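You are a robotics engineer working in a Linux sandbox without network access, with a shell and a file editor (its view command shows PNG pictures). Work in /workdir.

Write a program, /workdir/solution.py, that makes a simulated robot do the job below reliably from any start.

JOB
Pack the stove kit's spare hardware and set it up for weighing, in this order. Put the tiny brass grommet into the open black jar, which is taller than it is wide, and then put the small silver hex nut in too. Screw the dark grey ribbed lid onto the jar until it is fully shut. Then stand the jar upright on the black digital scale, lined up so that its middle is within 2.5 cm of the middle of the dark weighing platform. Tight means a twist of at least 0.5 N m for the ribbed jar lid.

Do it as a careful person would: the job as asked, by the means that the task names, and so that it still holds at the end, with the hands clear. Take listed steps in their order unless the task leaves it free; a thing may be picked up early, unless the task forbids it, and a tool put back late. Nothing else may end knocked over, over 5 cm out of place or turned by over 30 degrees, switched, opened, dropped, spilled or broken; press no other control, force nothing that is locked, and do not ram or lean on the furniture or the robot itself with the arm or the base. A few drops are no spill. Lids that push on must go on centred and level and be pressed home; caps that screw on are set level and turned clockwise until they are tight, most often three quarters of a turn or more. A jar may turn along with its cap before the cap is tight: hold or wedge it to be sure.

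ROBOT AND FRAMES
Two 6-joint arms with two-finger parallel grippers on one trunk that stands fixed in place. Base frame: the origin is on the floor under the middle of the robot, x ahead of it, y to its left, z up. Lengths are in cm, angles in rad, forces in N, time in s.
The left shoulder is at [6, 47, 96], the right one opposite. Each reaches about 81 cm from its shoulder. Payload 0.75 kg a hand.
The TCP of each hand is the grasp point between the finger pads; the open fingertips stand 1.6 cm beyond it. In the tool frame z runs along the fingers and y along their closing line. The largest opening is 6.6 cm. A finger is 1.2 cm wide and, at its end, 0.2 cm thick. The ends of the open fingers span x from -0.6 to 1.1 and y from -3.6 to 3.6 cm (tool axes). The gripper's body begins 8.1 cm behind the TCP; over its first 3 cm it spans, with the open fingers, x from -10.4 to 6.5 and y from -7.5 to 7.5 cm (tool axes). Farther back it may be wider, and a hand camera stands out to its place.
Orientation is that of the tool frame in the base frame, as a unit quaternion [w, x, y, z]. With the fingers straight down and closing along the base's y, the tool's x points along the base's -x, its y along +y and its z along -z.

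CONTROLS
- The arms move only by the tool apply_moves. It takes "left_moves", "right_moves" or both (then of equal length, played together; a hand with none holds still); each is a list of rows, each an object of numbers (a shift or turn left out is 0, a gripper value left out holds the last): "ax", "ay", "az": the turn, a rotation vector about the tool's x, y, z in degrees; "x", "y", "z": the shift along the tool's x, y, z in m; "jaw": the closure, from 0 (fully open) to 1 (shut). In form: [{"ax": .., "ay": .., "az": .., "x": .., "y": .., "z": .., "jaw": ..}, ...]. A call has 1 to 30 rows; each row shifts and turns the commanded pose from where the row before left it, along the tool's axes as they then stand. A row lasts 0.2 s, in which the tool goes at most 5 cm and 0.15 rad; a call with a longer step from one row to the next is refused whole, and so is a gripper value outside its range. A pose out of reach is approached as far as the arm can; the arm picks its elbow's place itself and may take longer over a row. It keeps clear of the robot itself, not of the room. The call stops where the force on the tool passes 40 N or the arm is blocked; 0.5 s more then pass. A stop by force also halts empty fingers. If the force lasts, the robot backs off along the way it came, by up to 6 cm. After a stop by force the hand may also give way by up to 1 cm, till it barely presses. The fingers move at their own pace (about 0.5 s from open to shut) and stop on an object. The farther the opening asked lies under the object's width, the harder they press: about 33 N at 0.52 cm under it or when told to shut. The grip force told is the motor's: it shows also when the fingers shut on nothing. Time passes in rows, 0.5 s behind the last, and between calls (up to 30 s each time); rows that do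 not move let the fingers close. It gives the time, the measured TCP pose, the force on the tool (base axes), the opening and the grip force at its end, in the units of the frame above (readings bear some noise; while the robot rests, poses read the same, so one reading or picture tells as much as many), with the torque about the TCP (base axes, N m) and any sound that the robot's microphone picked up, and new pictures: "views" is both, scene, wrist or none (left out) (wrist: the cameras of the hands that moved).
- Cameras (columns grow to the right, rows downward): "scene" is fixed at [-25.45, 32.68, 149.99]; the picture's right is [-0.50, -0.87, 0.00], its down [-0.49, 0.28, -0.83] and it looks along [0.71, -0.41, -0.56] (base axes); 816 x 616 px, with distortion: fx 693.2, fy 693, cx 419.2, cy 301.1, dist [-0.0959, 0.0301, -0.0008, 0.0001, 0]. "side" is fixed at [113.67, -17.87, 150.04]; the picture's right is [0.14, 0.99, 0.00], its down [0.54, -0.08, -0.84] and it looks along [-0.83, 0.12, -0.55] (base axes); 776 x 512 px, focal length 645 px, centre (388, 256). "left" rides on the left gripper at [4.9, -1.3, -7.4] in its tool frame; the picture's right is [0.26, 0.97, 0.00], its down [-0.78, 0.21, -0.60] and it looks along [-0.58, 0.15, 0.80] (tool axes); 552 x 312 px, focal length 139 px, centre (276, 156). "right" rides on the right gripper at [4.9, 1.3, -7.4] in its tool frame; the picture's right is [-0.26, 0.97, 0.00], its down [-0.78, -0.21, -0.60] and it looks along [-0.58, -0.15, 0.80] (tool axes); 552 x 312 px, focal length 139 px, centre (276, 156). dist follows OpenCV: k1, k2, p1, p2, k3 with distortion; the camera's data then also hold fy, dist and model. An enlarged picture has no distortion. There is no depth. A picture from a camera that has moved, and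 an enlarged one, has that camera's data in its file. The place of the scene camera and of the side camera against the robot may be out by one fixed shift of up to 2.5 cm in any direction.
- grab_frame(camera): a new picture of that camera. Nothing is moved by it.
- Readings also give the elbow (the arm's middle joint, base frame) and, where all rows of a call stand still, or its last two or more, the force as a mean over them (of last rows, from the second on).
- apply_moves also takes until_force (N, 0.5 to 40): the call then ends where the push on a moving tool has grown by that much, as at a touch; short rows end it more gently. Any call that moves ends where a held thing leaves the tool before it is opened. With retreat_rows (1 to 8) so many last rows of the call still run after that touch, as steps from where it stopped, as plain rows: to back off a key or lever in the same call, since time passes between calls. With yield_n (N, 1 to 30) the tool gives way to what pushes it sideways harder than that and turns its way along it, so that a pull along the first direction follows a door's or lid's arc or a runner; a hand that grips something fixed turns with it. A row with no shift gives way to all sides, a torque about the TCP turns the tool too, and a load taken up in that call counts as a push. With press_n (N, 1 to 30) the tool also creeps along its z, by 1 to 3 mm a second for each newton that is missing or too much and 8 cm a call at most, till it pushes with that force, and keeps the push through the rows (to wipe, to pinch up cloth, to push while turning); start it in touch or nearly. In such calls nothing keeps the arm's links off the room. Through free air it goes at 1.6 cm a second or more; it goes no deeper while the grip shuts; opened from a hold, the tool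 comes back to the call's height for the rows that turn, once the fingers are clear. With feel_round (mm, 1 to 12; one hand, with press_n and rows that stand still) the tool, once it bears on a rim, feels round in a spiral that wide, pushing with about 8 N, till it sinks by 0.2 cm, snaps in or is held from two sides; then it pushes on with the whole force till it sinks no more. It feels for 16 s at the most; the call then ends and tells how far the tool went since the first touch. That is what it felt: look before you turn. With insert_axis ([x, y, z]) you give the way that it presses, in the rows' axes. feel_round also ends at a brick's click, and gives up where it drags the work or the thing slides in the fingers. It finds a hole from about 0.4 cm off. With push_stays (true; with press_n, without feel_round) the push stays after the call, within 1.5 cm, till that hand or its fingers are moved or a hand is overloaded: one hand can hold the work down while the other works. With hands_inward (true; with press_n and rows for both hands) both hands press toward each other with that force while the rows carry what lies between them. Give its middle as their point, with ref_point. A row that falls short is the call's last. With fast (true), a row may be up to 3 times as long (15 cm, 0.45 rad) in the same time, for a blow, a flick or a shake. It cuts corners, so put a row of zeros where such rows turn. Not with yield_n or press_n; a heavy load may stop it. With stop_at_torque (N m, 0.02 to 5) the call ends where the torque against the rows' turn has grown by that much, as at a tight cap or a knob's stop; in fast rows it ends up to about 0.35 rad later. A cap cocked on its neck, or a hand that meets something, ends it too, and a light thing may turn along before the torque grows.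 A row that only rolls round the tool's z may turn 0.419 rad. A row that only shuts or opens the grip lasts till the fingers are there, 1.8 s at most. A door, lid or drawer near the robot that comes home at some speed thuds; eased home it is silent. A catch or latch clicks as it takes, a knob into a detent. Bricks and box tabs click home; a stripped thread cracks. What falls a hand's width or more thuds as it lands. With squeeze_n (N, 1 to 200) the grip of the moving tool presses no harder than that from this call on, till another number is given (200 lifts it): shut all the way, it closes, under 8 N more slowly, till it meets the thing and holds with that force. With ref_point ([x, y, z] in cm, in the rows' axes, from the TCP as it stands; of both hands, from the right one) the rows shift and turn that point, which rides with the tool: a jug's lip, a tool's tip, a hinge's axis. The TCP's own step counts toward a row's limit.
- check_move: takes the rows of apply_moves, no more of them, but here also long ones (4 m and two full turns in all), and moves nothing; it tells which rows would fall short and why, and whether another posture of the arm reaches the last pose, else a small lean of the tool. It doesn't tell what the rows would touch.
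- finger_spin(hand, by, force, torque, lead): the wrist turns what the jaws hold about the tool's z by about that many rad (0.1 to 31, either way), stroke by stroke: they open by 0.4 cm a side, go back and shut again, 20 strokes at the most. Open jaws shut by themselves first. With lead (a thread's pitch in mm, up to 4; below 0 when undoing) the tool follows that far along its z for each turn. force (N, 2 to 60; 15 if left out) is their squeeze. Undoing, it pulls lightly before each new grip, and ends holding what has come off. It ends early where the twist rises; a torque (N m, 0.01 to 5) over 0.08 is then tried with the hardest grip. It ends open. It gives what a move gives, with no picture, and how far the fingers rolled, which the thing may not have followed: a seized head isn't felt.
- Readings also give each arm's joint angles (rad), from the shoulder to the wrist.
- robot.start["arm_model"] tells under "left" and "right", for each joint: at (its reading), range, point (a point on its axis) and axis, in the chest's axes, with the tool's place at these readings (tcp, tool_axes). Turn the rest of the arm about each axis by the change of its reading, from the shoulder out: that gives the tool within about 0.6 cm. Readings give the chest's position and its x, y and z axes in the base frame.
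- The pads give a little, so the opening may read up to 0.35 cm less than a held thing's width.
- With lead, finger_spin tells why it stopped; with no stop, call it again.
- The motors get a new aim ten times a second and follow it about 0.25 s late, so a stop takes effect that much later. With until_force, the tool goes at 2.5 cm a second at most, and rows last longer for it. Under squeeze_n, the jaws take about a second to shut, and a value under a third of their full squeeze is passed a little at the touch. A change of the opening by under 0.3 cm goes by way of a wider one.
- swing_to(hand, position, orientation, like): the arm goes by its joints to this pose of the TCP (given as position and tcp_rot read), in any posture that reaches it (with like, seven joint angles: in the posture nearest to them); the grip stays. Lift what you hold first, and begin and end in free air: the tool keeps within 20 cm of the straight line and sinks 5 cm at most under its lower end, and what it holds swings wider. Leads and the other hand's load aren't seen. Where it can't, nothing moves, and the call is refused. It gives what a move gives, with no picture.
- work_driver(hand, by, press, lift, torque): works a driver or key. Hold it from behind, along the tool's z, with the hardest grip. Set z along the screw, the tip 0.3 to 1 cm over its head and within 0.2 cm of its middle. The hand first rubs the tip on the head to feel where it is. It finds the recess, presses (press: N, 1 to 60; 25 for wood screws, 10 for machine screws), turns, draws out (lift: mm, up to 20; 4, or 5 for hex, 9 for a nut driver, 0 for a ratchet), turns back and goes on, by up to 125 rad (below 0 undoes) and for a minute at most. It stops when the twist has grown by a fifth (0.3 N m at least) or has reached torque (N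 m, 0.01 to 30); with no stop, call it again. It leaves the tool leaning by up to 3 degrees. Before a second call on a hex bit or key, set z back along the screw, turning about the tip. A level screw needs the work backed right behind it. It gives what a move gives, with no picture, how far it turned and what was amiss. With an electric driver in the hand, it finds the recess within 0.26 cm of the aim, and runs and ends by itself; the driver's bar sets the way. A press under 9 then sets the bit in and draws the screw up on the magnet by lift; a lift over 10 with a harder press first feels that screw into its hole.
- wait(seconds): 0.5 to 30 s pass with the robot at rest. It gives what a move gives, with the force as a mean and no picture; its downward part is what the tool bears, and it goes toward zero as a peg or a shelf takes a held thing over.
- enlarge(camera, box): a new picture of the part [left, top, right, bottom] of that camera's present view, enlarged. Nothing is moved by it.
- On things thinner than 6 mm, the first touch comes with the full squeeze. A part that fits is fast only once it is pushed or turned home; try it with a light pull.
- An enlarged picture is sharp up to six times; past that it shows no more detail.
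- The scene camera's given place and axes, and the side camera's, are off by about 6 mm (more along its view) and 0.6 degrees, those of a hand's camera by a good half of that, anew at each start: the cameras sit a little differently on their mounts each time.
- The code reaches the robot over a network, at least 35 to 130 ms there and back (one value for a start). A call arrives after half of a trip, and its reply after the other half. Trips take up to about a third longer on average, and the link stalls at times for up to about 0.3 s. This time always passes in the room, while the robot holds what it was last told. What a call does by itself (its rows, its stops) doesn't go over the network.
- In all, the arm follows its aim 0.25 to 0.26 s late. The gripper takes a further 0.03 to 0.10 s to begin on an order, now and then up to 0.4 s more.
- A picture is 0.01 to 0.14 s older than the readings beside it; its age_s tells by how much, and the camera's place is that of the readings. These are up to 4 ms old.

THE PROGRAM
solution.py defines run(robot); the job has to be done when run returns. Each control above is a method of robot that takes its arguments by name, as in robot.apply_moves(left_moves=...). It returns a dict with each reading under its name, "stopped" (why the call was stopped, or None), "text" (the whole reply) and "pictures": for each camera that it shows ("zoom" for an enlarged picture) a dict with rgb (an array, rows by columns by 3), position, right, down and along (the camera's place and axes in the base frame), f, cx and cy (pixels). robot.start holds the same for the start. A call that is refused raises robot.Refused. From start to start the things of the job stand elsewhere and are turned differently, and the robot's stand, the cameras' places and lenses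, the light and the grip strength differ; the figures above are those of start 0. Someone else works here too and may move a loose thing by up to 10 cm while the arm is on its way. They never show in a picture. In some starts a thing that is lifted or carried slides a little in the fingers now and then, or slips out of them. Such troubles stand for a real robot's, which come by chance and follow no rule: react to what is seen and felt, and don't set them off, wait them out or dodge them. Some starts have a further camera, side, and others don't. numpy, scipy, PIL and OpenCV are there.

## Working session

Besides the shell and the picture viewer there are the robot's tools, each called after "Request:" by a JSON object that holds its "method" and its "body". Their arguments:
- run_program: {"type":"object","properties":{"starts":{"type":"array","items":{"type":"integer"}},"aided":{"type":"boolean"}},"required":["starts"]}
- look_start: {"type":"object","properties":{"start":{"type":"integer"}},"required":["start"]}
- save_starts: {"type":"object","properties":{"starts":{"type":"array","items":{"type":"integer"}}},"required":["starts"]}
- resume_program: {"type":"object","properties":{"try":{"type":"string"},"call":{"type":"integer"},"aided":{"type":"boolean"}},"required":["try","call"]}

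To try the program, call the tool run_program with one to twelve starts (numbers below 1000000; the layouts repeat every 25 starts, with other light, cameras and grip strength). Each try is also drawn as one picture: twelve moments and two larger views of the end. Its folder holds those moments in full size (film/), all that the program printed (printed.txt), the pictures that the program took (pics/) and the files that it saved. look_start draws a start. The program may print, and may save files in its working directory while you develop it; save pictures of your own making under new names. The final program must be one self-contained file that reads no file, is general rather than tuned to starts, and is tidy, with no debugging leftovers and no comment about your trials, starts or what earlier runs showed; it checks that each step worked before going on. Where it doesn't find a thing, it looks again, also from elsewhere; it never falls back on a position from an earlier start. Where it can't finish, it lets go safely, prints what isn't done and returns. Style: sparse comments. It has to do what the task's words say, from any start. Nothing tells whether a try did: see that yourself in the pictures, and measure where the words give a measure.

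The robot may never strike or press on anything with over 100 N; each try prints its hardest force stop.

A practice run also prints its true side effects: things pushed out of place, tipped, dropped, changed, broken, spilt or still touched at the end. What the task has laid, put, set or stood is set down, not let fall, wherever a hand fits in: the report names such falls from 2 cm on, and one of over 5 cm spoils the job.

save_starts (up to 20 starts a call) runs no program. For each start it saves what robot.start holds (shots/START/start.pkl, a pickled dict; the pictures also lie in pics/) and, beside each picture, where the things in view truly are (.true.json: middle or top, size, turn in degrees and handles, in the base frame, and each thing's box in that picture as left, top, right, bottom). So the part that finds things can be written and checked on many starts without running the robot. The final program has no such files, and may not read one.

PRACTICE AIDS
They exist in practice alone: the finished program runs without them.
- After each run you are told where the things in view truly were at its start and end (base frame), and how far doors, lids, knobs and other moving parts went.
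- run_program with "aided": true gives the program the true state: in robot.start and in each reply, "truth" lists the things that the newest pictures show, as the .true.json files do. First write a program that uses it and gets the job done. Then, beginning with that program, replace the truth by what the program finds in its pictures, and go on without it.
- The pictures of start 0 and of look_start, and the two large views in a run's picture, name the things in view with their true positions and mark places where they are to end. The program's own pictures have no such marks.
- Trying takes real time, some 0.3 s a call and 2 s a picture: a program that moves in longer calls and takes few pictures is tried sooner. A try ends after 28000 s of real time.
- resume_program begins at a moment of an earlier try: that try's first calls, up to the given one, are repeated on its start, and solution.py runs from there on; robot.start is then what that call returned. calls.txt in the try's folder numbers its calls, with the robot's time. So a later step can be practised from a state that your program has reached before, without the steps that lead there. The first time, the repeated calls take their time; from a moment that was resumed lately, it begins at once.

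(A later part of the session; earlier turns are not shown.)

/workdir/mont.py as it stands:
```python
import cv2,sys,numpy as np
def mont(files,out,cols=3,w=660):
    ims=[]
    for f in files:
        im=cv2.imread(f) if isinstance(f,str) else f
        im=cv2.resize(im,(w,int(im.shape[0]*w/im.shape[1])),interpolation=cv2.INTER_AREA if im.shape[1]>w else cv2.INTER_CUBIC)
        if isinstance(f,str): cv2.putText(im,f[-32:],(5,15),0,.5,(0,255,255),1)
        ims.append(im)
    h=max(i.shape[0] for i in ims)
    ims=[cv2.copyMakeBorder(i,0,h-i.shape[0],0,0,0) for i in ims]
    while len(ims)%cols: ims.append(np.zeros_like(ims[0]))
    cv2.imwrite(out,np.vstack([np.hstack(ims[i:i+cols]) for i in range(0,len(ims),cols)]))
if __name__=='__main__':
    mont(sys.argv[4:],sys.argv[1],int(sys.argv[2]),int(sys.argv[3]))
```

View /workdir/v/a.png

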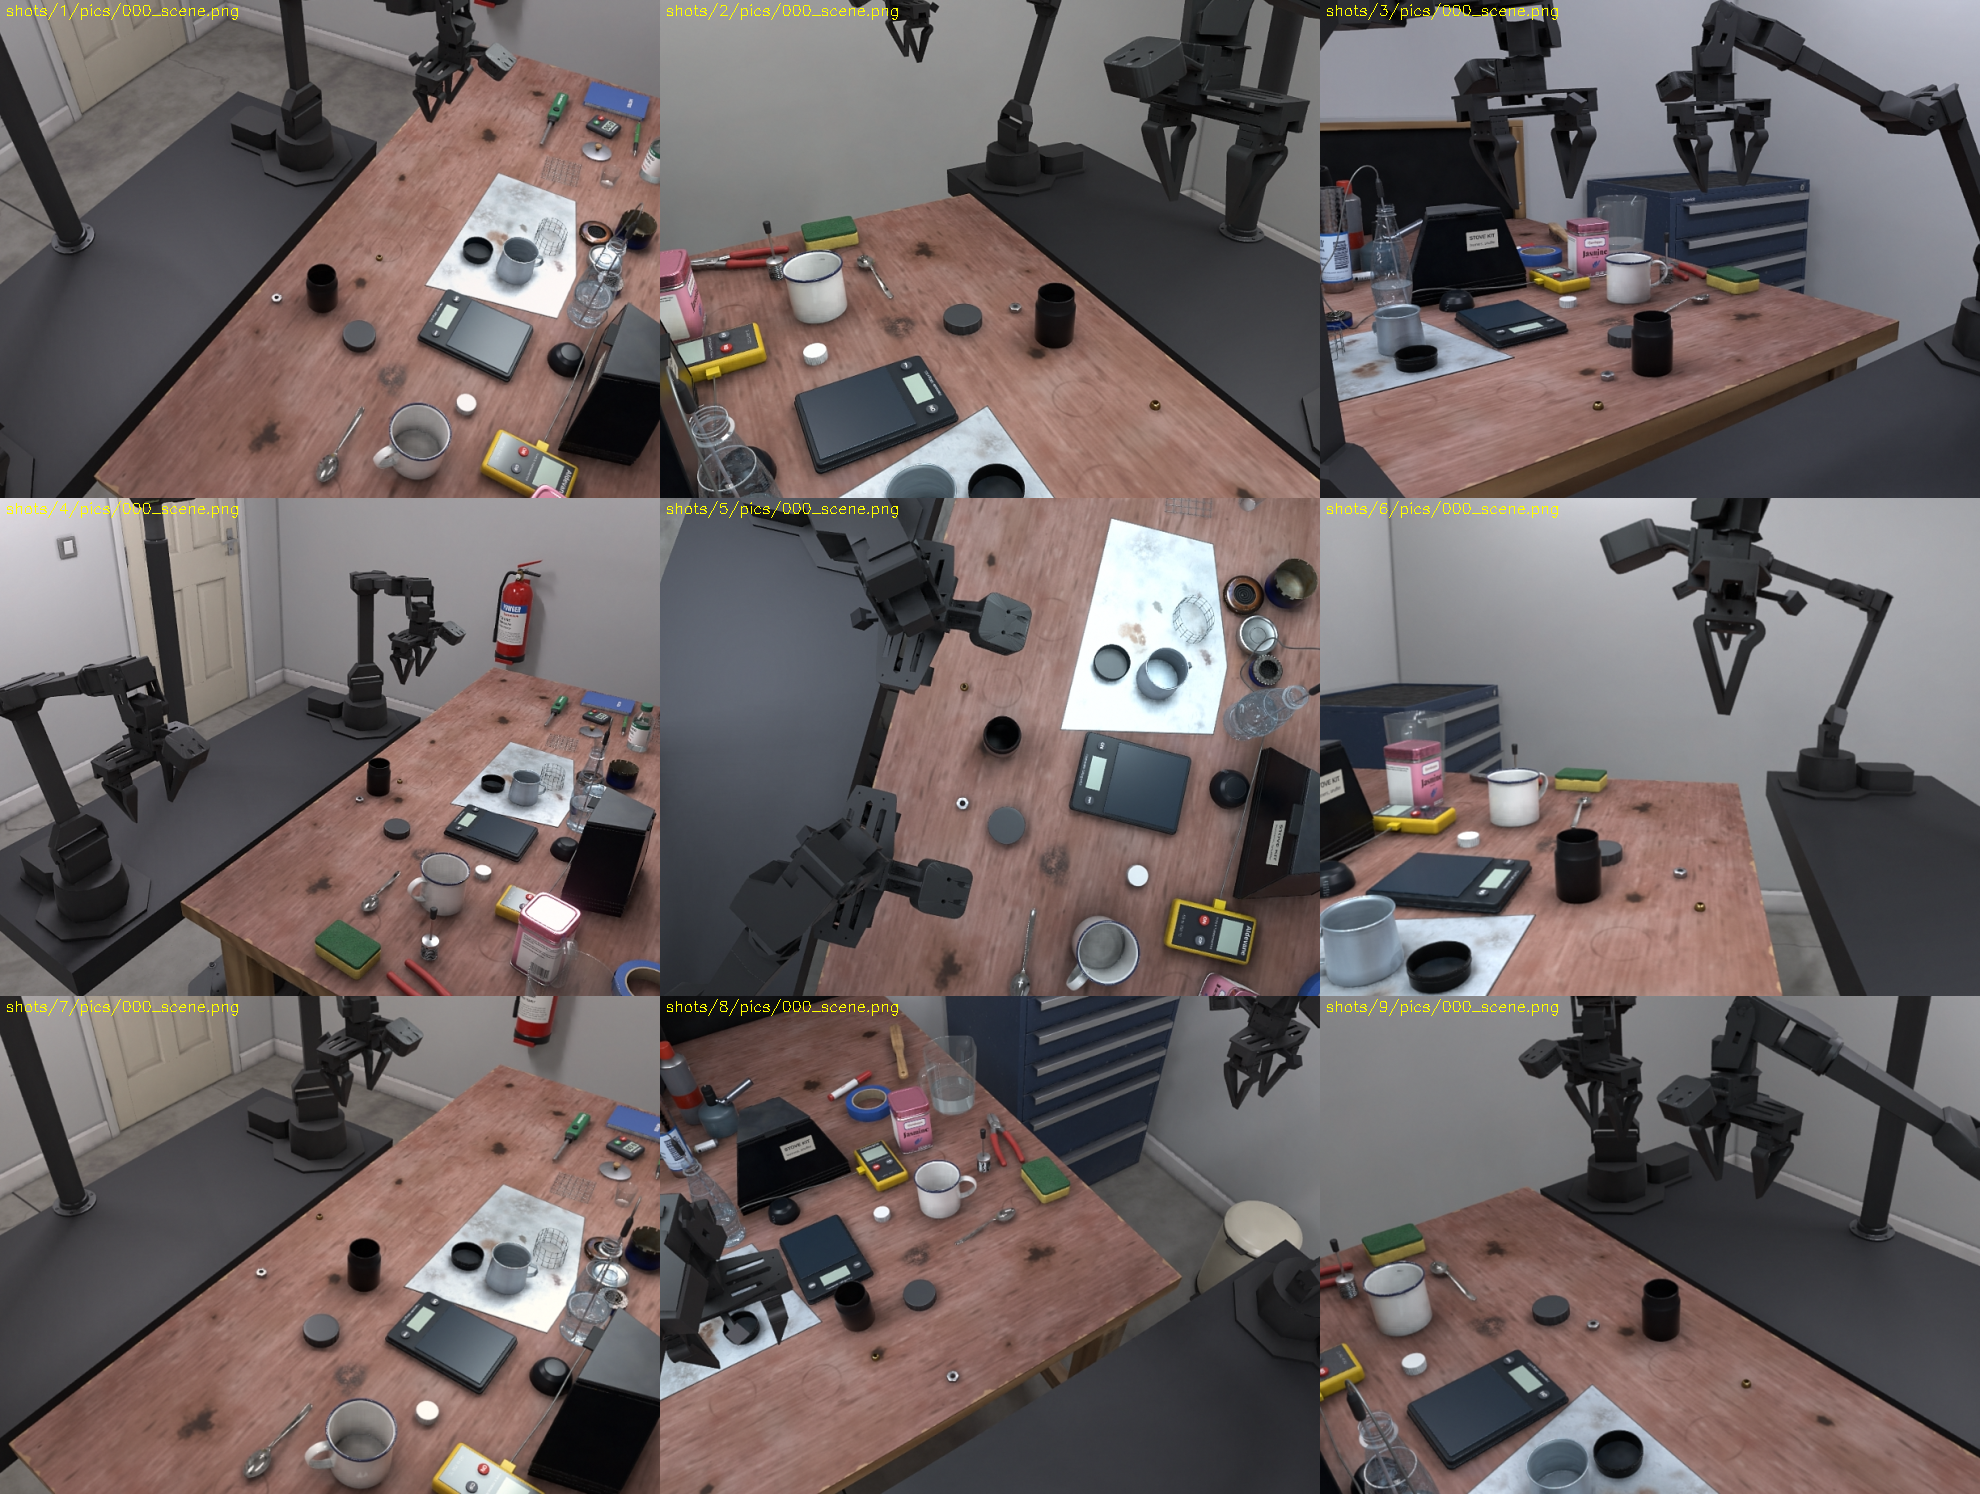

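View /workdir/v/b.png

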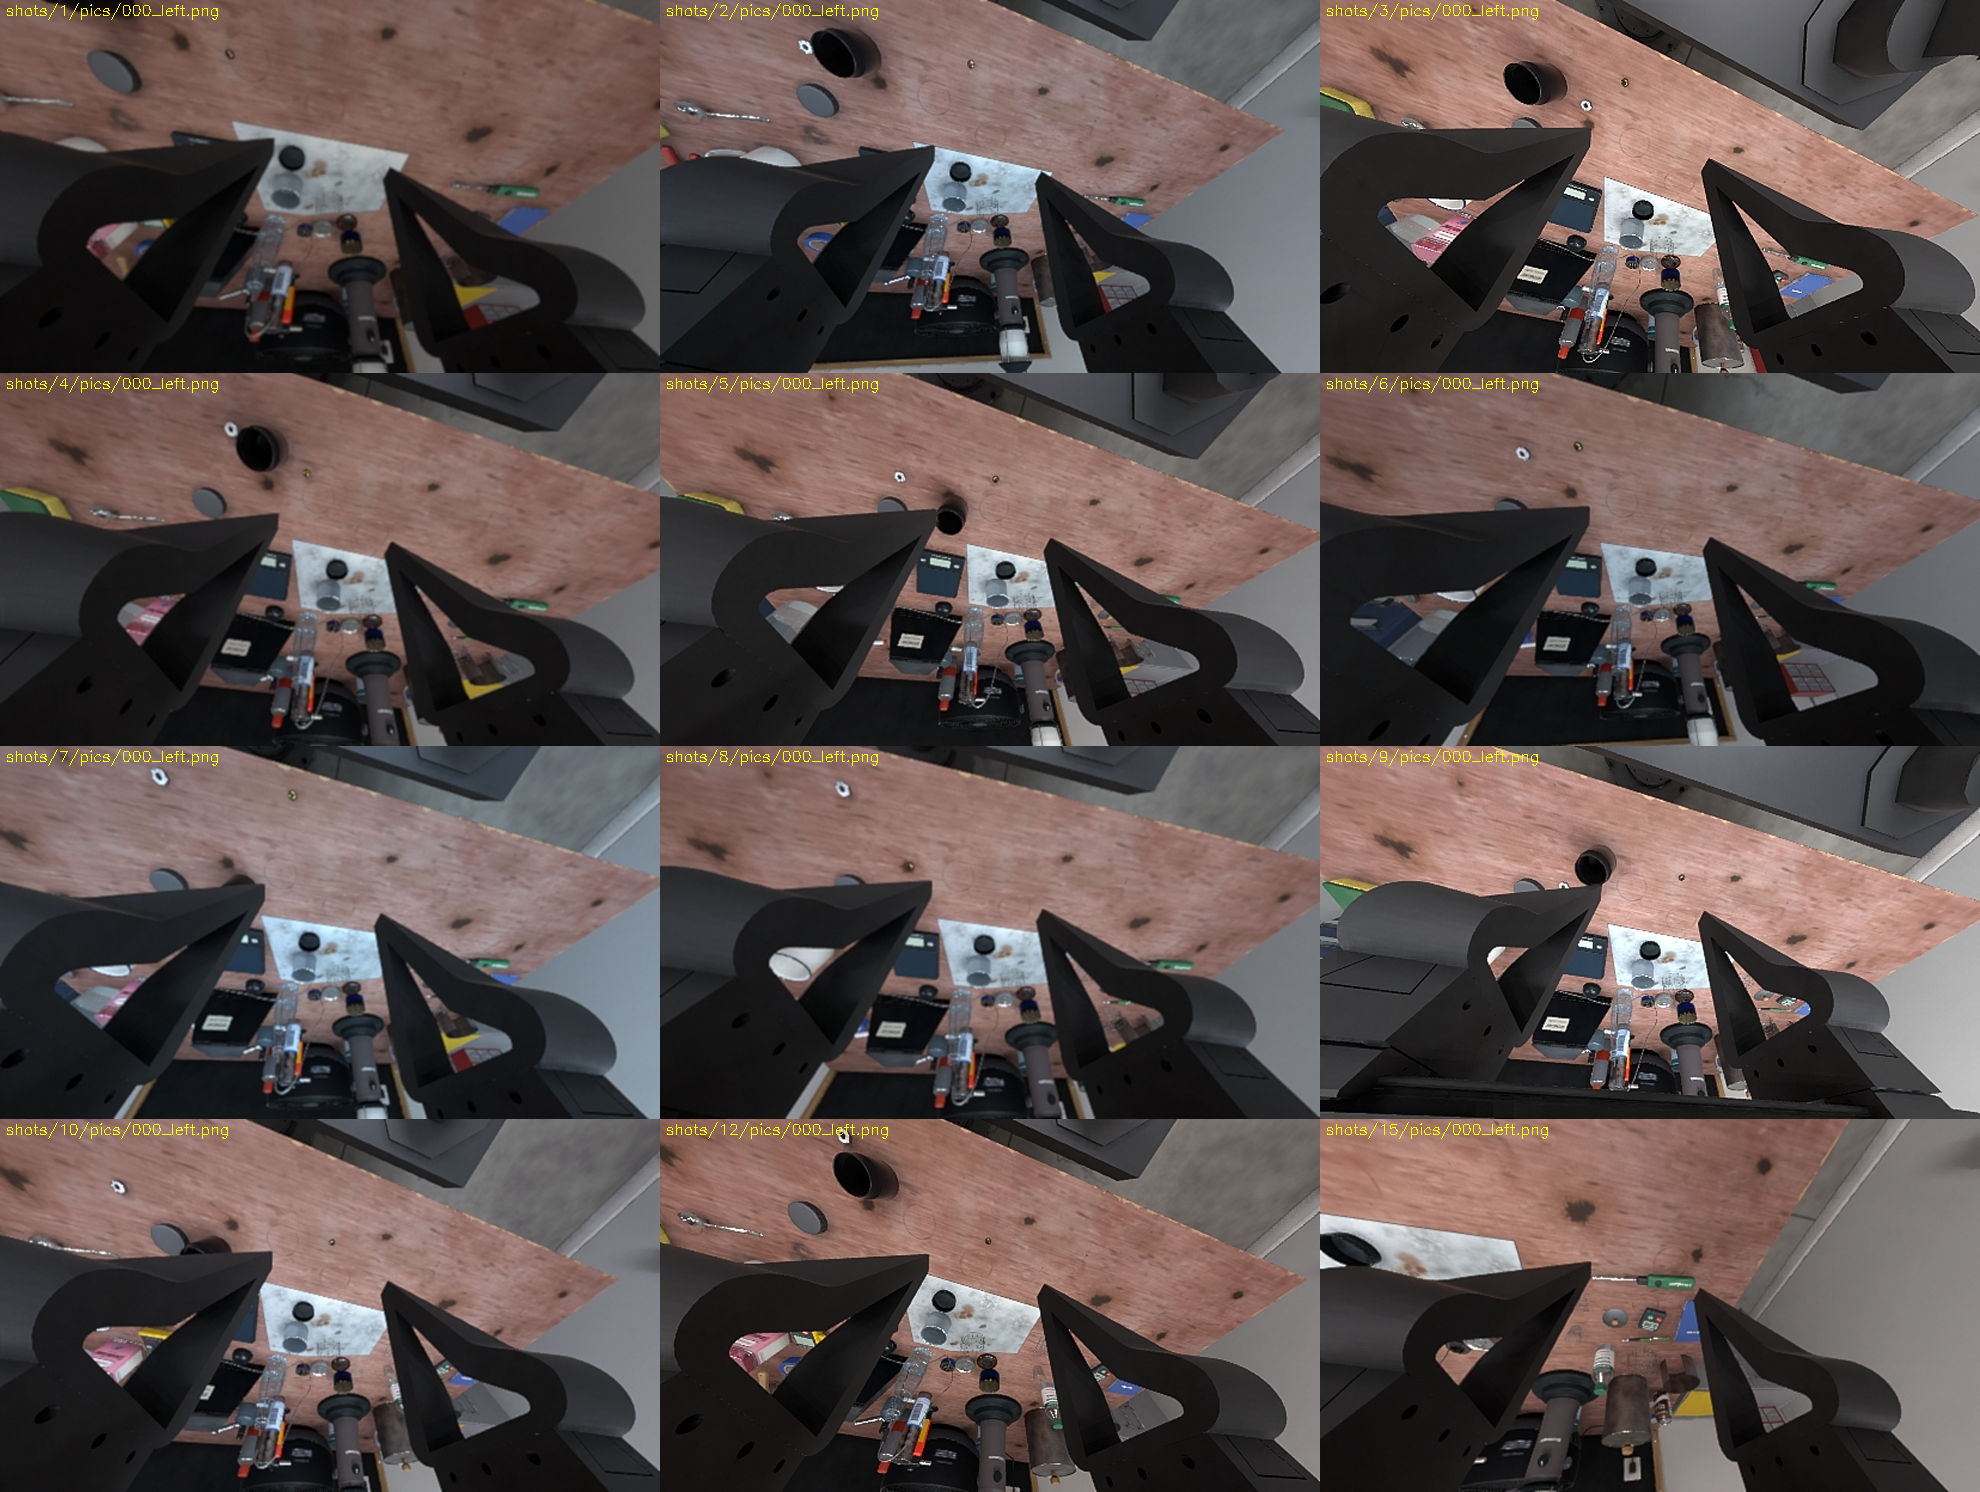

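```bash
cd /workdir; cat > tab2.py <<'E'
import json,pickle,glob,numpy as np
from scipy.spatial.transform import Rotation as Ro
np.set_printoptions(precision=2,suppress=True,linewidth=200)
for s in range(0,40,2):
    d=pickle.load(open(f'shots/{s}/start.pkl','rb'))
    o=[s]
    for h in ('left','right'):
        q=d[h+'_tcp_rot'];R=Ro.from_quat(q[1:]+q[:1]).as_matrix();p=np.array(d[h+'_position'])
        c=d['pictures'][h]
        o+=[R.T@(c['position']-p),R.T@c['along'],R.T@c['right']]
    print(*o)
names={}
for s in range(40):
    for f in glob.glob(f'shots/{s}/pics/*.true.json'):
        for t in json.load(open(f))['things']: names.setdefault(t['name'],{})[s]=t
for n,v in names.items():
    s=min(v);print(n,len(v),s,v[s].get('centre',v[s].get('top')),v[s].get('size'))
E
python3 tab2.py; python3 - <<'E'
import cv2
im=cv2.imread('/workdir/shots/2/pics/000_scene.png')
a=cv2.resize(im[330:530,330:650],None,fx=4,fy=4,interpolation=cv2.INTER_CUBIC)
cv2.imwrite('/workdir/v/a.png',a)
E
```

```text
0 [ 4.8  -1.21 -7.46] [-0.58  0.15  0.8 ] [ 0.26  0.97 -0.  ] [ 4.74  1.34 -7.44] [-0.58 -0.15  0.8 ] [-0.26  0.97 -0.  ]
2 [ 4.84 -1.35 -7.44] [-0.58  0.15  0.8 ] [ 0.26  0.97 -0.  ] [ 4.89  1.15 -7.4 ] [-0.58 -0.15  0.8 ] [-0.25  0.97 -0.  ]
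4 [ 4.9  -1.3  -7.41] [-0.58  0.15  0.8 ] [0.26 0.97 0.  ] [ 4.99  1.31 -7.44] [-0.58 -0.16  0.8 ] [-0.26  0.97  0.  ]
6 [ 4.91 -1.19 -7.46] [-0.58  0.15  0.8 ] [0.26 0.97 0.  ] [ 4.87  1.42 -7.39] [-0.58 -0.15  0.8 ] [-0.26  0.97  0.  ]
8 [ 4.91 -1.31 -7.46] [-0.58  0.15  0.8 ] [0.26 0.97 0.  ] [ 4.99  1.26 -7.42] [-0.58 -0.15  0.8 ] [-0.25  0.97  0.  ]
10 [ 4.85 -1.36 -7.44] [-0.58  0.15  0.8 ] [0.26 0.97 0.  ] [ 4.9  1.2 -7.4] [-0.58 -0.15  0.8 ] [-0.26  0.97 -0.  ]
12 [ 4.76 -1.29 -7.45] [-0.58  0.15  0.8 ] [0.26 0.97 0.  ] [ 4.74  1.21 -7.4 ] [-0.58 -0.15  0.8 ] [-0.26  0.97 -0.  ]
14 [ 4.88 -1.4  -7.43] [-0.58  0.15  0.8 ] [0.25 0.97 0.  ] [ 4.93  1.12 -7.43] [-0.58 -0.15  0.8 ] [-0.26  0.97 -0.  ]
16 [ 4.8  -1.31 -7.45] [-0.58  0.15  0.8 ] [ 0.26  0.97 -0.  ] [ 4.78  1.17 -7.43] [-0.58 -0.15  0.8 ] [-0.26  0.97 -0.  ]
18 [ 4.84 -1.22 -7.44] [-0.58  0.15  0.8 ] [0.26 0.97 0.  ] [ 4.75  1.36 -7.41] [-0.58 -0.15  0.8 ] [-0.26  0.97 -0.  ]
20 [ 4.79 -1.36 -7.46] [-0.58  0.15  0.8 ] [ 0.26  0.97 -0.  ] [ 4.77  1.15 -7.44] [-0.58 -0.15  0.8 ] [-0.26  0.97 -0.  ]
22 [ 4.84 -1.22 -7.49] [-0.57  0.15  0.8 ] [0.26 0.97 0.  ] [ 4.73  1.36 -7.39] [-0.58 -0.15  0.8 ] [-0.26  0.97 -0.  ]
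24 [ 4.81 -1.29 -7.45] [-0.58  0.15  0.8 ] [ 0.26  0.97 -0.  ] [ 4.79  1.19 -7.38] [-0.58 -0.15  0.8 ] [-0.26  0.97 -0.  ]
26 [ 4.8  -1.35 -7.46] [-0.58  0.15  0.8 ] [0.26 0.97 0.  ] [ 4.78  1.12 -7.43] [-0.58 -0.15  0.8 ] [-0.26  0.97 -0.  ]
28 [ 4.92 -1.21 -7.47] [-0.58  0.15  0.8 ] [0.26 0.97 0.  ] [ 4.9   1.41 -7.42] [-0.58 -0.15  0.8 ] [-0.26  0.97 -0.  ]
30 [ 4.76 -1.29 -7.43] [-0.57  0.15  0.8 ] [0.26 0.97 0.  ] [ 4.74  1.26 -7.42] [-0.58 -0.15  0.8 ] [-0.25  0.97  0.  ]
32 [ 4.82 -1.31 -7.43] [-0.58  0.15  0.8 ] [ 0.26  0.97 -0.  ] [ 4.82  1.17 -7.41] [-0.58 -0.15  0.8 ] [-0.26  0.97 -0.  ]
34 [ 4.8  -1.23 -7.43] [-0.58  0.15  0.8 ] [0.25 0.97 0.  ] [ 4.75  1.32 -7.45] [-0.58 -0.16  0.8 ] [-0.26  0.97  0.  ]
36 [ 4.86 -1.35 -7.44] [-0.58  0.15  0.8 ] [0.26 0.97 0.  ] [ 4.83  1.16 -7.3 ] [-0.58 -0.15  0.8 ] [-0.26  0.97  0.  ]
38 [ 4.87 -1.23 -7.45] [-0.58  0.15  0.8 ] [ 0.26  0.97 -0.  ] [ 4.82  1.38 -7.41] [-0.58 -0.15  0.8 ] [-0.25  0.97  0.  ]
brass grommet 40 0 [42.5, 33.2, 86.4] [1.4, 1.3, 0.7]
black parts jar 40 0 [34.4, 13.9, 89.8] [5.6, 5.6, 7.6]
nut 40 0 [34.9, 3.6, 86.4] [1.9, 1.6, 0.8]
scale platform 40 0 [62.2, 14.0, 87.8] [10.4, 10.4]
shallow black cup 39 0 [52.8, 31.6, 87.1] [5.6, 5.6, 1.9]
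scale power button 40 0 [54.2, 18.3, 87.6] None
aluminium pot 35 0 [61.1, 31.3, 89.1] [6.8, 7.8, 5.9]
aluminium heat sheet 35 0 [59.4, 38.0, 86.1] [37.1, 23.8, 0.2]
scale tare button 38 0 [54.2, 9.7, 87.6] None
ribbed jar lid 37 0 [43.0, 3.0, 86.8] [5.6, 5.6, 1.7]
sponge 33 0 [54.0, -31.5, 87.6] None
small mesh pot stand 23 0 [63.9, 41.8, 88.0] [7.1, 5.6, 3.7]
black digital scale 35 0 [60.0, 14.0, 86.9] [12.5, 17.0, 1.8]
thermometer probe 11 0 [75.6, 27.2, 98.1] [1.0, 1.0, 23.6]
clear water bottle 3 1 [75.2, 32.9, 95.8] [6.6, 6.5, 19.6]
flat brown burner 2 1 [71.5, 53.5, 86.7] [6.5, 6.5, 1.3]
teaspoon 9 3 [50.5, -20.0, 86.7] [14.0, 2.9, 1.4]
enamel mug 8 3 [60.0, -17.0, 90.0] [11.8, 8.6, 8.0]
white bottle cap 6 3 [64.0, -4.5, 86.7] [3.1, 3.1, 1.4]
lighter trigger 1 15 [51.7, 54.0, 88.1] None
green long lighter 1 15 [51.9, 51.3, 87.0] [22.5, 3.0, 2.0]
stopwatch start button 1 15 [61.7, 54.2, 87.8] None
stopwatch reset button 1 15 [62.2, 56.5, 87.8] None
square mesh trivet 1 15 [59.5, 34.5, 86.1] [8.0, 8.0, 0.2]
grey stopwatch 1 15 [63.5, 55.0, 86.8] [5.8, 7.0, 1.7]
aluminium pot lid 1 15 [64.5, 45.5, 87.0] [6.7, 6.7, 2.1]
braided probe lead 1 22 [76.3, 26.2, 93.7] None
```

View /workdir/v/a.png

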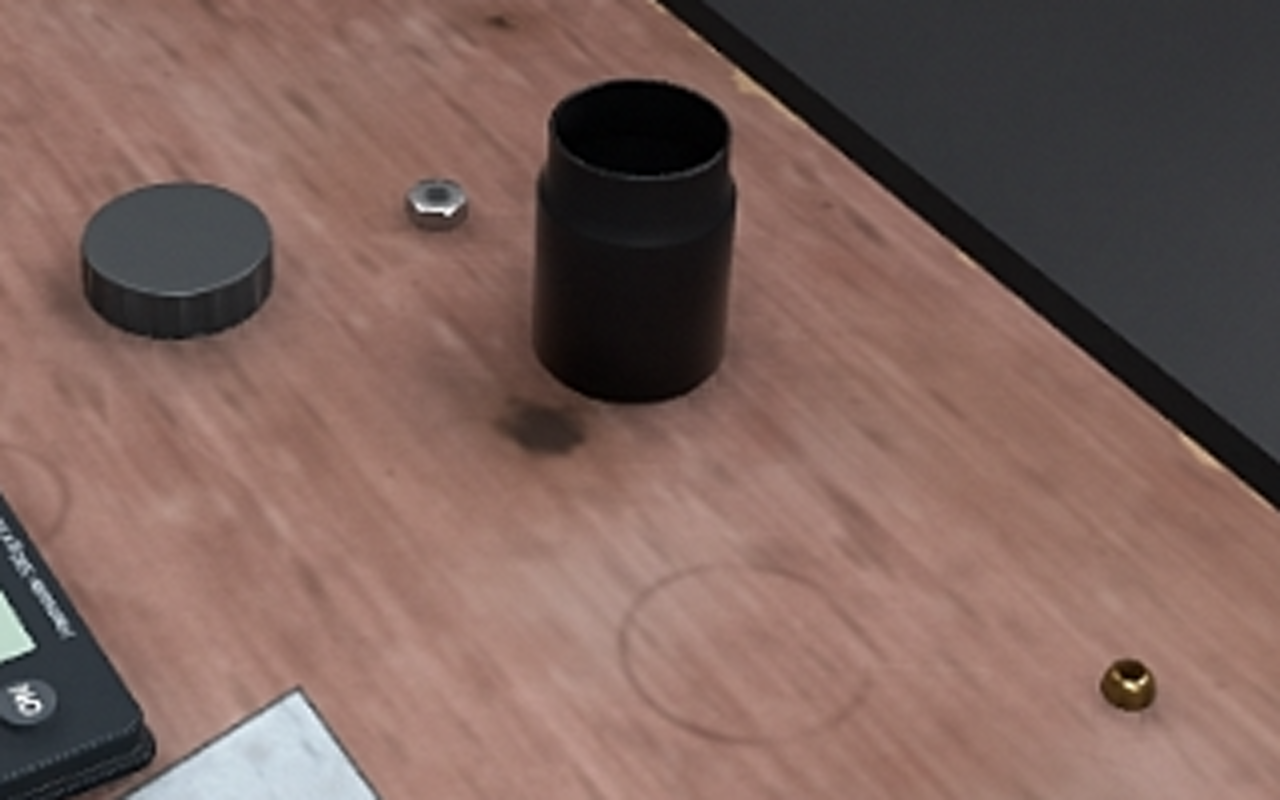

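```bash
cd /workdir; cat > solution.py <<'E'
import numpy as np, pickle, os, time, sys
from scipy.spatial.transform import Rotation as Ro
def pose(r,h):
    q=list(r[h+'_tcp_rot']);return np.array(r[h+'_position'],float),Ro.from_quat(q[1:]+q[:1]).as_matrix()
def run(robot):
    print(os.getcwd(), sys.path, os.path.exists('/workdir/mont.py'), os.cpu_count(), [a for a in dir(robot) if a[0]!='_'])
    print(robot.start.keys()); print(robot.start.get('truth'))
    log=[]
    def call(n,**k):
        t=time.time()
        r=getattr(robot,n)(**k); log.append((n,k,r)); print('##',n,{a:(b if not isinstance(b,list) or len(b)<3 else (len(b),b[0])) for a,b in k.items()},round(time.time()-t,2)); 
        print('\n'.join(l for l in r['text'].split('\n') if not l.startswith(('right','chest'))));return r
    r=call('apply_moves',left_moves=[{}]); print(r.keys())
    call('apply_moves',left_moves=[{}])
    call('apply_moves',left_moves=[{'z':.02}]*3)
    call('apply_moves',left_moves=[{}])
    call('apply_moves',left_moves=[{'y':-.02}]*3)
    call('apply_moves',left_moves=[{'y':.002}])
    call('apply_moves',left_moves=[{'y':.002}])
    call('apply_moves',left_moves=[{'y':.002}])
    call('apply_moves',left_moves=[{'y':.002}])
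    call('apply_moves',left_moves=[{'y':.002}])
    call('apply_moves',left_moves=[{'x':.002}])
    call('apply_moves',left_moves=[{'x':.002}])
    call('apply_moves',left_moves=[{'x':.002}])
    call('apply_moves',left_moves=[{'x':.002}])
    call('apply_moves',left_moves=[{'z':-.002}])
    call('apply_moves',left_moves=[{'z':-.002}])
    call('apply_moves',left_moves=[{'z':-.002}])
    call('apply_moves',left_moves=[{'z':-.002}],views='wrist')
    r=call('enlarge',camera='left',box=[184,80,368,184]); print({k:(v.shape if k=='rgb' else v) for k,v in r['pictures']['zoom'].items()})
    r=call('enlarge',camera='left',box=[0,0,552,312]); print({k:(v.shape if k=='rgb' else v) for k,v in r['pictures']['zoom'].items()})
    r=call('enlarge',camera='left',box=[230,100,322,192]); print({k:(v.shape if k=='rgb' else v) for k,v in r['pictures']['zoom'].items()})
    r=call('enlarge',camera='scene',box=[250,350,400,480]); print({k:(v.shape if k=='rgb' else v) for k,v in r['pictures']['zoom'].items()})
    call('apply_moves',left_moves=[{'jaw':.5}],views='wrist')
    call('apply_moves',left_moves=[{'jaw':.8}],views='wrist')
    call('enlarge',camera='side',box=[560,0,776,200])
    call('apply_moves',left_moves=[{'jaw':1}],views='wrist')
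    call('enlarge',camera='left',box=[184,80,368,184])
    r=call('check_move',left_moves=[{'x':-.3,'y':-.12}]);print({k:v for k,v in r.items() if k!='text'})
    pickle.dump(log,open('log.pkl','wb'))
E
```

```text
(no output)
```

Request:
{"method": "run_program", "body": {"starts": [0], "aided": true}}

```text
start 0: the program ran to its end; ended at 19 s after 28 calls; force stops 0; side effects: none; picture: runs/003_start0/film.png
truly, at the start (base frame, cm): brass grommet middle [42.5, 33.2, 86.4], turned 156.0 degrees; black parts jar middle [34.4, 13.9, 89.8], turned 111.0 degrees; nut middle [34.9, 3.6, 86.4], turned 108.0 degrees; scale platform top [62.2, 14.0, 87.8], turned -90.0 degrees; shallow black cup middle [52.8, 31.6, 87.1], turned -90.0 degrees; scale power button middle [54.2, 18.3, 87.6], slid to -0.0 (shut 0.0, open 0.2); aluminium pot middle [61.1, 31.3, 89.1], turned -90.0 degrees; aluminium heat sheet middle [59.4, 38.0, 86.1], turned -90.0 degrees; scale tare button middle [54.2, 9.7, 87.6], slid to -0.0 (shut 0.0, open 0.2); ribbed jar lid middle [43.0, 3.0, 86.8], turned -90.0 degrees; sponge middle [54.0, -31.5, 87.6]; small mesh pot stand middle [63.9, 41.8, 88.0], turned -62.0 degrees; black digital scale middle [60.0, 14.0, 86.9], turned -90.0 degrees; thermometer probe middle [75.6, 27.2, 98.1], turned -90.0 degrees
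truly, at the end (base frame, cm): brass grommet middle [42.5, 33.2, 86.4], turned 156.0 degrees; black parts jar middle [34.4, 13.9, 89.8], turned 111.0 degrees; nut middle [34.9, 3.6, 86.4], turned 108.0 degrees; scale platform top [62.2, 14.0, 87.8], turned -90.0 degrees; shallow black cup middle [52.8, 31.6, 87.1], turned -90.0 degrees; scale power button middle [54.2, 18.3, 87.6], slid to -0.0 (shut 0.0, open 0.2); ribbed jar lid middle [43.0, 3.0, 86.8], turned -90.0 degrees; scale tare button middle [54.2, 9.7, 87.6], slid to -0.0 (shut 0.0, open 0.2); aluminium pot middle [61.1, 31.3, 89.1], turned -90.0 degrees; aluminium heat sheet middle [59.4, 38.0, 86.1], turned -90.0 degrees; black digital scale middle [60.0, 14.0, 86.9], turned -90.0 degrees; small mesh pot stand middle [63.9, 41.8, 88.0], turned -62.0 degrees; sponge middle [54.0, -31.5, 87.6]; thermometer probe middle [75.6, 27.2, 98.1], turned -90.0 degrees; clear water bottle middle [75.2, 27.9, 95.8], turned -90.0 degrees
truly, parts that move: scale power button slides from 0 (shut) to 2 (open) mm: -0 at the start, -0 to -0 on the way, -0 at the end; scale tare button slides from 0 (shut) to 2 (open) mm: -0 at the start, -0 to -0 on the way, -0 at the end
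ves': [{'x': -0.3, 'y': -0.12}]} 0.29
left hand would fall short: row 1 (row 1: the arm is stretched; short by 13.5 cm and 0.0 rad; no clear posture reaches the last pose from here)
{'stopped': None, 'left hand would fall short': 'row 1 (row 1: the arm is stretched; short by 13.5 cm and 0.0 rad; no clear posture reaches the last pose from here)', 'truth': [{'name': 'brass grommet', 'centre': [42.5, 33.2, 86.4], 'size': [1.4, 1.3, 0.7], 'yaw': 156.0, 'tilt': 0, 'foot_top_z': [86.0, 86.7]}, {'name': 'black parts jar', 'centre': [34.4, 13.9, 89.8], 'size': [5.6, 5.6, 7.6], 'yaw': 111.0, 'tilt': 0, 'foot_top_z': [86.0, 93.6]}, {'name': 'nut', 'centre': [34.9, 3.6, 86.4], 'size': [1.9, 1.6, 0.8], 'yaw': 108.0, 'tilt': 0, 'foot_top_z': [86.0, 86.8]}, {'name': 'scale platform', 'top': [62.2, 14.0, 87.8], 'size': [10.4, 10.4], 'yaw': -90.0}, {'name': 'shallow black cup', 'centre': [52.8, 31.6, 87.1], 'size': [5.6, 5.6, 1.9], 'yaw': -90.0, 'tilt': 0, 'foot_top_z': [86.2, 88.1]}, {'name': 'scale power button', 'centre': [54.2, 18.3, 87.6], 'handles': [[54.2, 18.3, 87.9]], 'moves': 'slides', 'axis': [0.0, 0.0, -1.0], 'now': -0.0, 'shut_open': [0.0, 0.2]}, {'name': 'ribbed jar lid', 'centre': [43.0, 3.0, 86.8], 'size': [5.6, 5.6, 1.7], 'yaw': -90.0, 'tilt': 0, 'foot_top_z': [86.0, 87.7]}, {'name': 'scale tare button', 'centre': [54.2, 9.7, 87.6], 'handles': [[54.2, 9.7, 87.9]], 'moves': 'slides', 'axis': [0.0, 0.0, -1.0], 'now': -0.0, 'shut_open': [0.0, 0.2]}, {'name': 'aluminium pot', 'centre': [61.1, 31.3, 89.1], 'size': [6.8, 7.8, 5.9], 'yaw': -90.0, 'tilt': 0, 'foot_top_z': [86.2, 92.0]}, {'name': 'aluminium heat sheet', 'centre': [59.4, 38.0, 86.1], 'size': [37.1, 23.8, 0.2], 'yaw': -90.0, 'tilt': 0, 'foot_top_z': [86.0, 86.2]}, {'name': 'black digital scale', 'centre': [60.0,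 14.0, 86.9], 'size': [12.5, 17.0, 1.8], 'yaw': -90.0, 'tilt': 0, 'foot_top_z': [86.0, 87.8]}, {'name': 'small mesh pot stand', 'centre': [63.9, 41.8, 88.0], 'size': [7.1, 5.6, 3.7], 'yaw': -62.0, 'tilt': 0, 'foot_top_z': [86.2, 89.8]}, {'name': 'sponge', 'centre': [54.0, -31.5, 87.6], 'corners': [[58.7, -28.9, 86.3], [49.8, -28.1, 86.3], [49.3, -34.1, 86.3], [58.2, -34.9, 87.7]], 'top_z': 89.2}, {'name': 'thermometer probe', 'centre': [75.6, 27.2, 98.1], 'size': [1.0, 1.0, 23.6], 'yaw': -90.0, 'tilt': 7, 'foot_top_z': [86.3, 109.9]}, {'name': 'clear water bottle', 'centre': [75.2, 27.9, 95.8], 'size': [6.6, 6.5, 19.6], 'yaw': -90.0, 'tilt': 0, 'foot_top_z': [86.0, 105.6]}], 'pictures': {}}
```

```bash
cd /workdir/runs/003_start0; ls . pics film; grep -v -E "elbow|moment|truth|^\[" printed.txt | cut -c1-330 | head -220 | grep -v -E "joint ang|grip_force"; head -5 calls.txt
```

```text
.:
calls.txt
film
film.png
log.pkl
pics
printed.txt
solution.py

film:
00_0s.png
01_0s.png
02_6s.png
03_6s.png
04_6s.png
05_11s.png
06_11s.png
07_17s.png
08_17s.png
09_17s.png
10_19s.png
11_19s.png

pics:
000_left.json
000_left.png
000_right.json
000_right.png
000_scene.json
000_scene.png
000_side.json
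000_side.png
020_left.json
020_left.png
021_zoom.json
021_zoom.png
022_zoom.json
022_zoom.png
023_zoom.json
023_zoom.png
024_zoom.json
024_zoom.png
025_left.json
025_left.png
027_left.json
027_left.png
028_zoom.json
028_zoom.png
029_left.json
029_left.png
030_zoom.json
030_zoom.png
## apply_moves {'left_moves': [{}]} 1.01
time_s: 0.8
left_position: [33.66, 31.94, 112.34]
left_tcp_rot: [-0.003, 0.001, 1.0, 0.003]
left_ft_force: [1.8, -1.1, 0.9]
left_mean force: [1.91, -1.4, 1.96]
left_gripper_width: 6.61
left joints allow a turn about the tool's z of: [3.491, -2.443]
## apply_moves {'left_moves': [{}]} 0.9
time_s: 1.6
left_position: [33.66, 31.94, 112.34]
left_tcp_rot: [-0.003, 0.001, 1.0, 0.003]
left_ft_force: [1.5, -0.9, 1.7]
left_mean force: [2.03, -1.34, 2.13]
left_gripper_width: 6.61
left joints allow a turn about the tool's z of: [3.491, -2.443]
## apply_moves {'left_moves': (3, {'z': 0.02})} 1.42
time_s: 2.8
left_position: [33.93, 31.83, 105.98]
left_tcp_rot: [-0.01, 0.0, 1.0, 0.006]
left_ft_force: [12.2, -6.9, 5.8]
left_gripper_width: 6.61
left joints allow a turn about the tool's z of: [3.491, -2.443]
## apply_moves {'left_moves': [{}]} 0.7
time_s: 3.5
left_position: [33.92, 31.81, 105.94]
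left_tcp_rot: [-0.01, 0.0, 1.0, 0.006]
left_ft_force: [12.3, -6.1, 4.7]
left_mean force: [11.89, -6.54, 5.67]
left_gripper_width: 6.61
left joints allow a turn about the tool's z of: [3.491, -2.443]
## apply_moves {'left_moves': (3, {'y': -0.02})} 1.03
time_s: 4.7
left_position: [33.47, 26.22, 106.32]
left_tcp_rot: [-0.001, 0.001, 1.0, 0.003]
left_ft_force: [-10.3, 7.6, -7.6]
left_gripper_width: 6.61
left joints allow a turn about the tool's z of: [3.665, -2.269]
## apply_moves {'left_moves': [{'y': 0.002}]} 0.66
time_s: 5.5
left_position: [33.47, 26.17, 106.34]
left_tcp_rot: [-0.001, 0.001, 1.0, 0.003]
left_ft_force: [-7.5, 4.6, -5.9]
left_gripper_width: 6.61
left joints allow a turn about the tool's z of: [3.665, -2.269]
## apply_moves {'left_moves': [{'y': 0.002}]} 1.87
time_s: 6.3
left_position: [33.55, 26.25, 106.35]
left_tcp_rot: [-0.001, 0.0, 1.0, 0.003]
left_ft_force: [1.4, -1.3, 2.0]
left_gripper_width: 6.61
left joints allow a turn about the tool's z of: [3.665, -2.269]
## apply_moves {'left_moves': [{'y': 0.002}]} 0.84
time_s: 7.1
left_position: [33.69, 26.44, 106.34]
left_tcp_rot: [-0.001, 0.0, 1.0, 0.003]
left_ft_force: [2.8, -3.7, 1.8]
left_gripper_width: 6.61
left joints allow a turn about the tool's z of: [3.665, -2.269]
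## apply_moves {'left_moves': [{'y': 0.002}]} 0.8
time_s: 7.9
left_position: [33.73, 26.56, 106.29]
left_tcp_rot: [-0.002, 0.0, 1.0, 0.003]
left_ft_force: [6.1, -5.2, 4.4]
left_gripper_width: 6.61
left joints allow a turn about the tool's z of: [3.665, -2.269]
## apply_moves {'left_moves': [{'y': 0.002}]} 0.9
time_s: 8.7
left_position: [33.78, 26.76, 106.17]
left_tcp_rot: [-0.004, 0.0, 1.0, 0.004]
left_ft_force: [6.4, -4.9, 5.8]
left_gripper_width: 6.61
left joints allow a turn about the tool's z of: [3.665, -2.443]
## apply_moves {'left_moves': [{'x': 0.002}]} 0.9
time_s: 9.4
left_position: [33.7, 26.84, 106.02]
left_tcp_rot: [-0.006, 0.0, 1.0, 0.006]
left_ft_force: [10.1, -7.0, 6.1]
left_gripper_width: 6.61
left joints allow a turn about the tool's z of: [3.665, -2.269]
## apply_moves {'left_moves': [{'x': 0.002}]} 0.88
time_s: 10.2
left_position: [33.47, 26.83, 105.83]
left_tcp_rot: [-0.009, 0.001, 1.0, 0.008]
left_ft_force: [12.2, -9.0, 4.9]
left_gripper_width: 6.61
left joints allow a turn about the tool's z of: [3.665, -2.269]
## apply_moves {'left_moves': [{'x': 0.002}]} 0.93
time_s: 11.0
left_position: [33.35, 26.86, 105.74]
left_tcp_rot: [-0.01, 0.001, 1.0, 0.009]
left_ft_force: [13.8, -7.4, 4.7]
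left_gripper_width: 6.61
left joints allow a turn about the tool's z of: [3.665, -2.269]
## apply_moves {'left_moves': [{'x': 0.002}]} 1.63
time_s: 11.8
left_position: [33.15, 26.87, 105.76]
left_tcp_rot: [-0.009, 0.001, 1.0, 0.009]
left_ft_force: [12.8, -8.4, 4.6]
left_gripper_width: 6.61
left joints allow a turn about the tool's z of: [3.665, -2.269]
## apply_moves {'left_moves': [{'z': -0.002}]} 0.66
time_s: 12.6
left_position: [33.05, 26.9, 105.78]
left_tcp_rot: [-0.011, 0.001, 1.0, 0.01]
left_ft_force: [6.0, -4.6, -2.9]
left_gripper_width: 6.61
left joints allow a turn about the tool's z of: [3.665, -2.269]
## apply_moves {'left_moves': [{'z': -0.002}]} 0.95
time_s: 13.4
left_position: [32.98, 26.94, 105.81]
left_tcp_rot: [-0.012, 0.001, 1.0, 0.011]
left_ft_force: [3.2, -2.3, -5.8]
left_gripper_width: 6.61
left joints allow a turn about the tool's z of: [3.665, -2.269]
## apply_moves {'left_moves': [{'z': -0.002}]} 0.79
time_s: 14.1
left_position: [32.94, 26.95, 106.03]
left_tcp_rot: [-0.012, 0.001, 1.0, 0.011]
left_ft_force: [1.2, 0.2, -6.8]
left_gripper_width: 6.61
left joints allow a turn about the tool's z of: [3.665, -2.269]
## apply_moves {'left_moves': [{'z': -0.002}], 'views': 'wrist'} 1.4
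time_s: 14.9
left_position: [32.96, 26.91, 106.31]
left_tcp_rot: [-0.011, 0.001, 1.0, 0.011]
left_ft_force: [2.3, 0.5, -7.8]
left_gripper_width: 6.61
left joints allow a turn about the tool's z of: [3.665, -2.269]
## enlarge {'camera': 'left', 'box': (4, 184)} 0.54
3.00 times; it has an f, cx and cy of its own
{'position': array([ 28.3 ,  25.55, 113.85]), 'right': array([-0.2552,  0.9665,  0.0255]), 'down': array([0.7889, 0.1929, 0.5835]), 'along': array([ 0.5589,  0.1691, -0.8118]), 'f': 416.8, 'cx': 276.0, 'cy': 228.0, 'age_s': 0.07, 'rgb': (312, 552, 3)}
## enlarge {'camera': 'left', 'box': (4, 0)} 0.54
1.00 times; it has an f, cx and cy of its own
{'position': array([ 28.3 ,  25.55, 113.85]), 'right': array([-0.2552,  0.9665,  0.0255]), 'down': array([0.7888, 0.193 , 0.5835]), 'along': array([ 0.559 ,  0.1691, -0.8118]), 'f': 138.9, 'cx': 276.0, 'cy': 156.0, 'age_s': 0.083, 'rgb': (312, 552, 3)}
## enlarge {'camera': 'left', 'box': (4, 230)} 0.49
3.39 times; it has an f, cx and cy of its own
{'position': array([ 28.3 ,  25.55, 113.86]), 'right': array([-0.2553,  0.9665,  0.0254]), 'down': array([0.7888, 0.193 , 0.5836]), 'along': array([ 0.5591,  0.169 , -0.8117]), 'f': 471.1, 'cx': 276.0, 'cy': 189.9, 'age_s': 0.083, 'rgb': (312, 552, 3)}
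## enlarge {'camera': 'scene', 'box': (4, 250)} 1.11
4.63 times; it has an f, cx and cy of its own
{'position': array([-25.45,  32.68, 149.99]), 'right': array([-0.501 , -0.8654,  0.    ]), 'down': array([-0.4875,  0.2822, -0.8262]), 'along': array([ 0.715 , -0.414 , -0.5633]), 'f': 3206.1, 'cx': 848.5, 'cy': -226.6, 'age_s': 0.063, 'rgb': (612, 816, 3)}
## apply_moves {'left_moves': [{'jaw': 0.5}], 'views': 'wrist'} 1.83
time_s: 16.7
left_position: [32.94, 26.9, 106.35]
left_tcp_rot: [-0.011, 0.001, 1.0, 0.01]
left_ft_force: [0.9, -0.6, -6.7]
left_mean force: [0.77, -0.91, -6.77]
left_gripper_width: 3.3
left joints allow a turn about the tool's z of: [3.665, -2.269]
## apply_moves {'left_moves': [{'jaw': 0.8}], 'views': 'wrist'} 1.8
time_s: 17.7
left_position: [32.93, 26.94, 106.39]
left_tcp_rot: [-0.011, 0.001, 1.0, 0.011]
left_ft_force: [0.2, 0.0, -6.8]
left_mean force: [0.92, -0.24, -7.0]
left_gripper_width: 1.28
left joints allow a turn about the tool's z of: [3.665, -2.269]
## enlarge {'camera': 'side', 'box': (4, 560)} 1.12
2.56 times; it has an f, cx and cy of its own
## apply_moves {'left_moves': [{'jaw': 1}], 'views': 'wrist'} 1.35
time_s: 18.8
left_position: [32.94, 26.91, 106.43]
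left_tcp_rot: [-0.011, 0.001, 1.0, 0.01]
left_ft_force: [3.0, -2.4, -3.5]
left_mean force: [2.43, -1.78, -4.58]
left_gripper_width: 0.01
left joints allow a turn about the tool's z of: [3.665, -2.269]
## enlarge {'camera': 'left', 'box': (4, 184)} 0.54
3.00 times; it has an f, cx and cy of its own
## check_move {'left_moves': [{'x': -0.3, 'y': -0.12}]} 0.29
left hand would fall short: row 1 (row 1: the arm is stretched; short by 13.5 cm and 0.0 rad; no clear posture reaches the last pose from here)
1 0.8 s apply_moves
2 1.6 s apply_moves
3 2.8 s apply_moves
4 3.5 s apply_moves
5 4.7 s apply_moves
```

```bash
cd /workdir; P=runs/003_start0/pics; python3 mont.py v/a.png 3 660 $P/020_left.png $P/021_zoom.png $P/023_zoom.png $P/025_left.png $P/027_left.png $P/029_left.png $P/030_zoom.png $P/024_zoom.png $P/028_zoom.png
```

```text
(no output)
```

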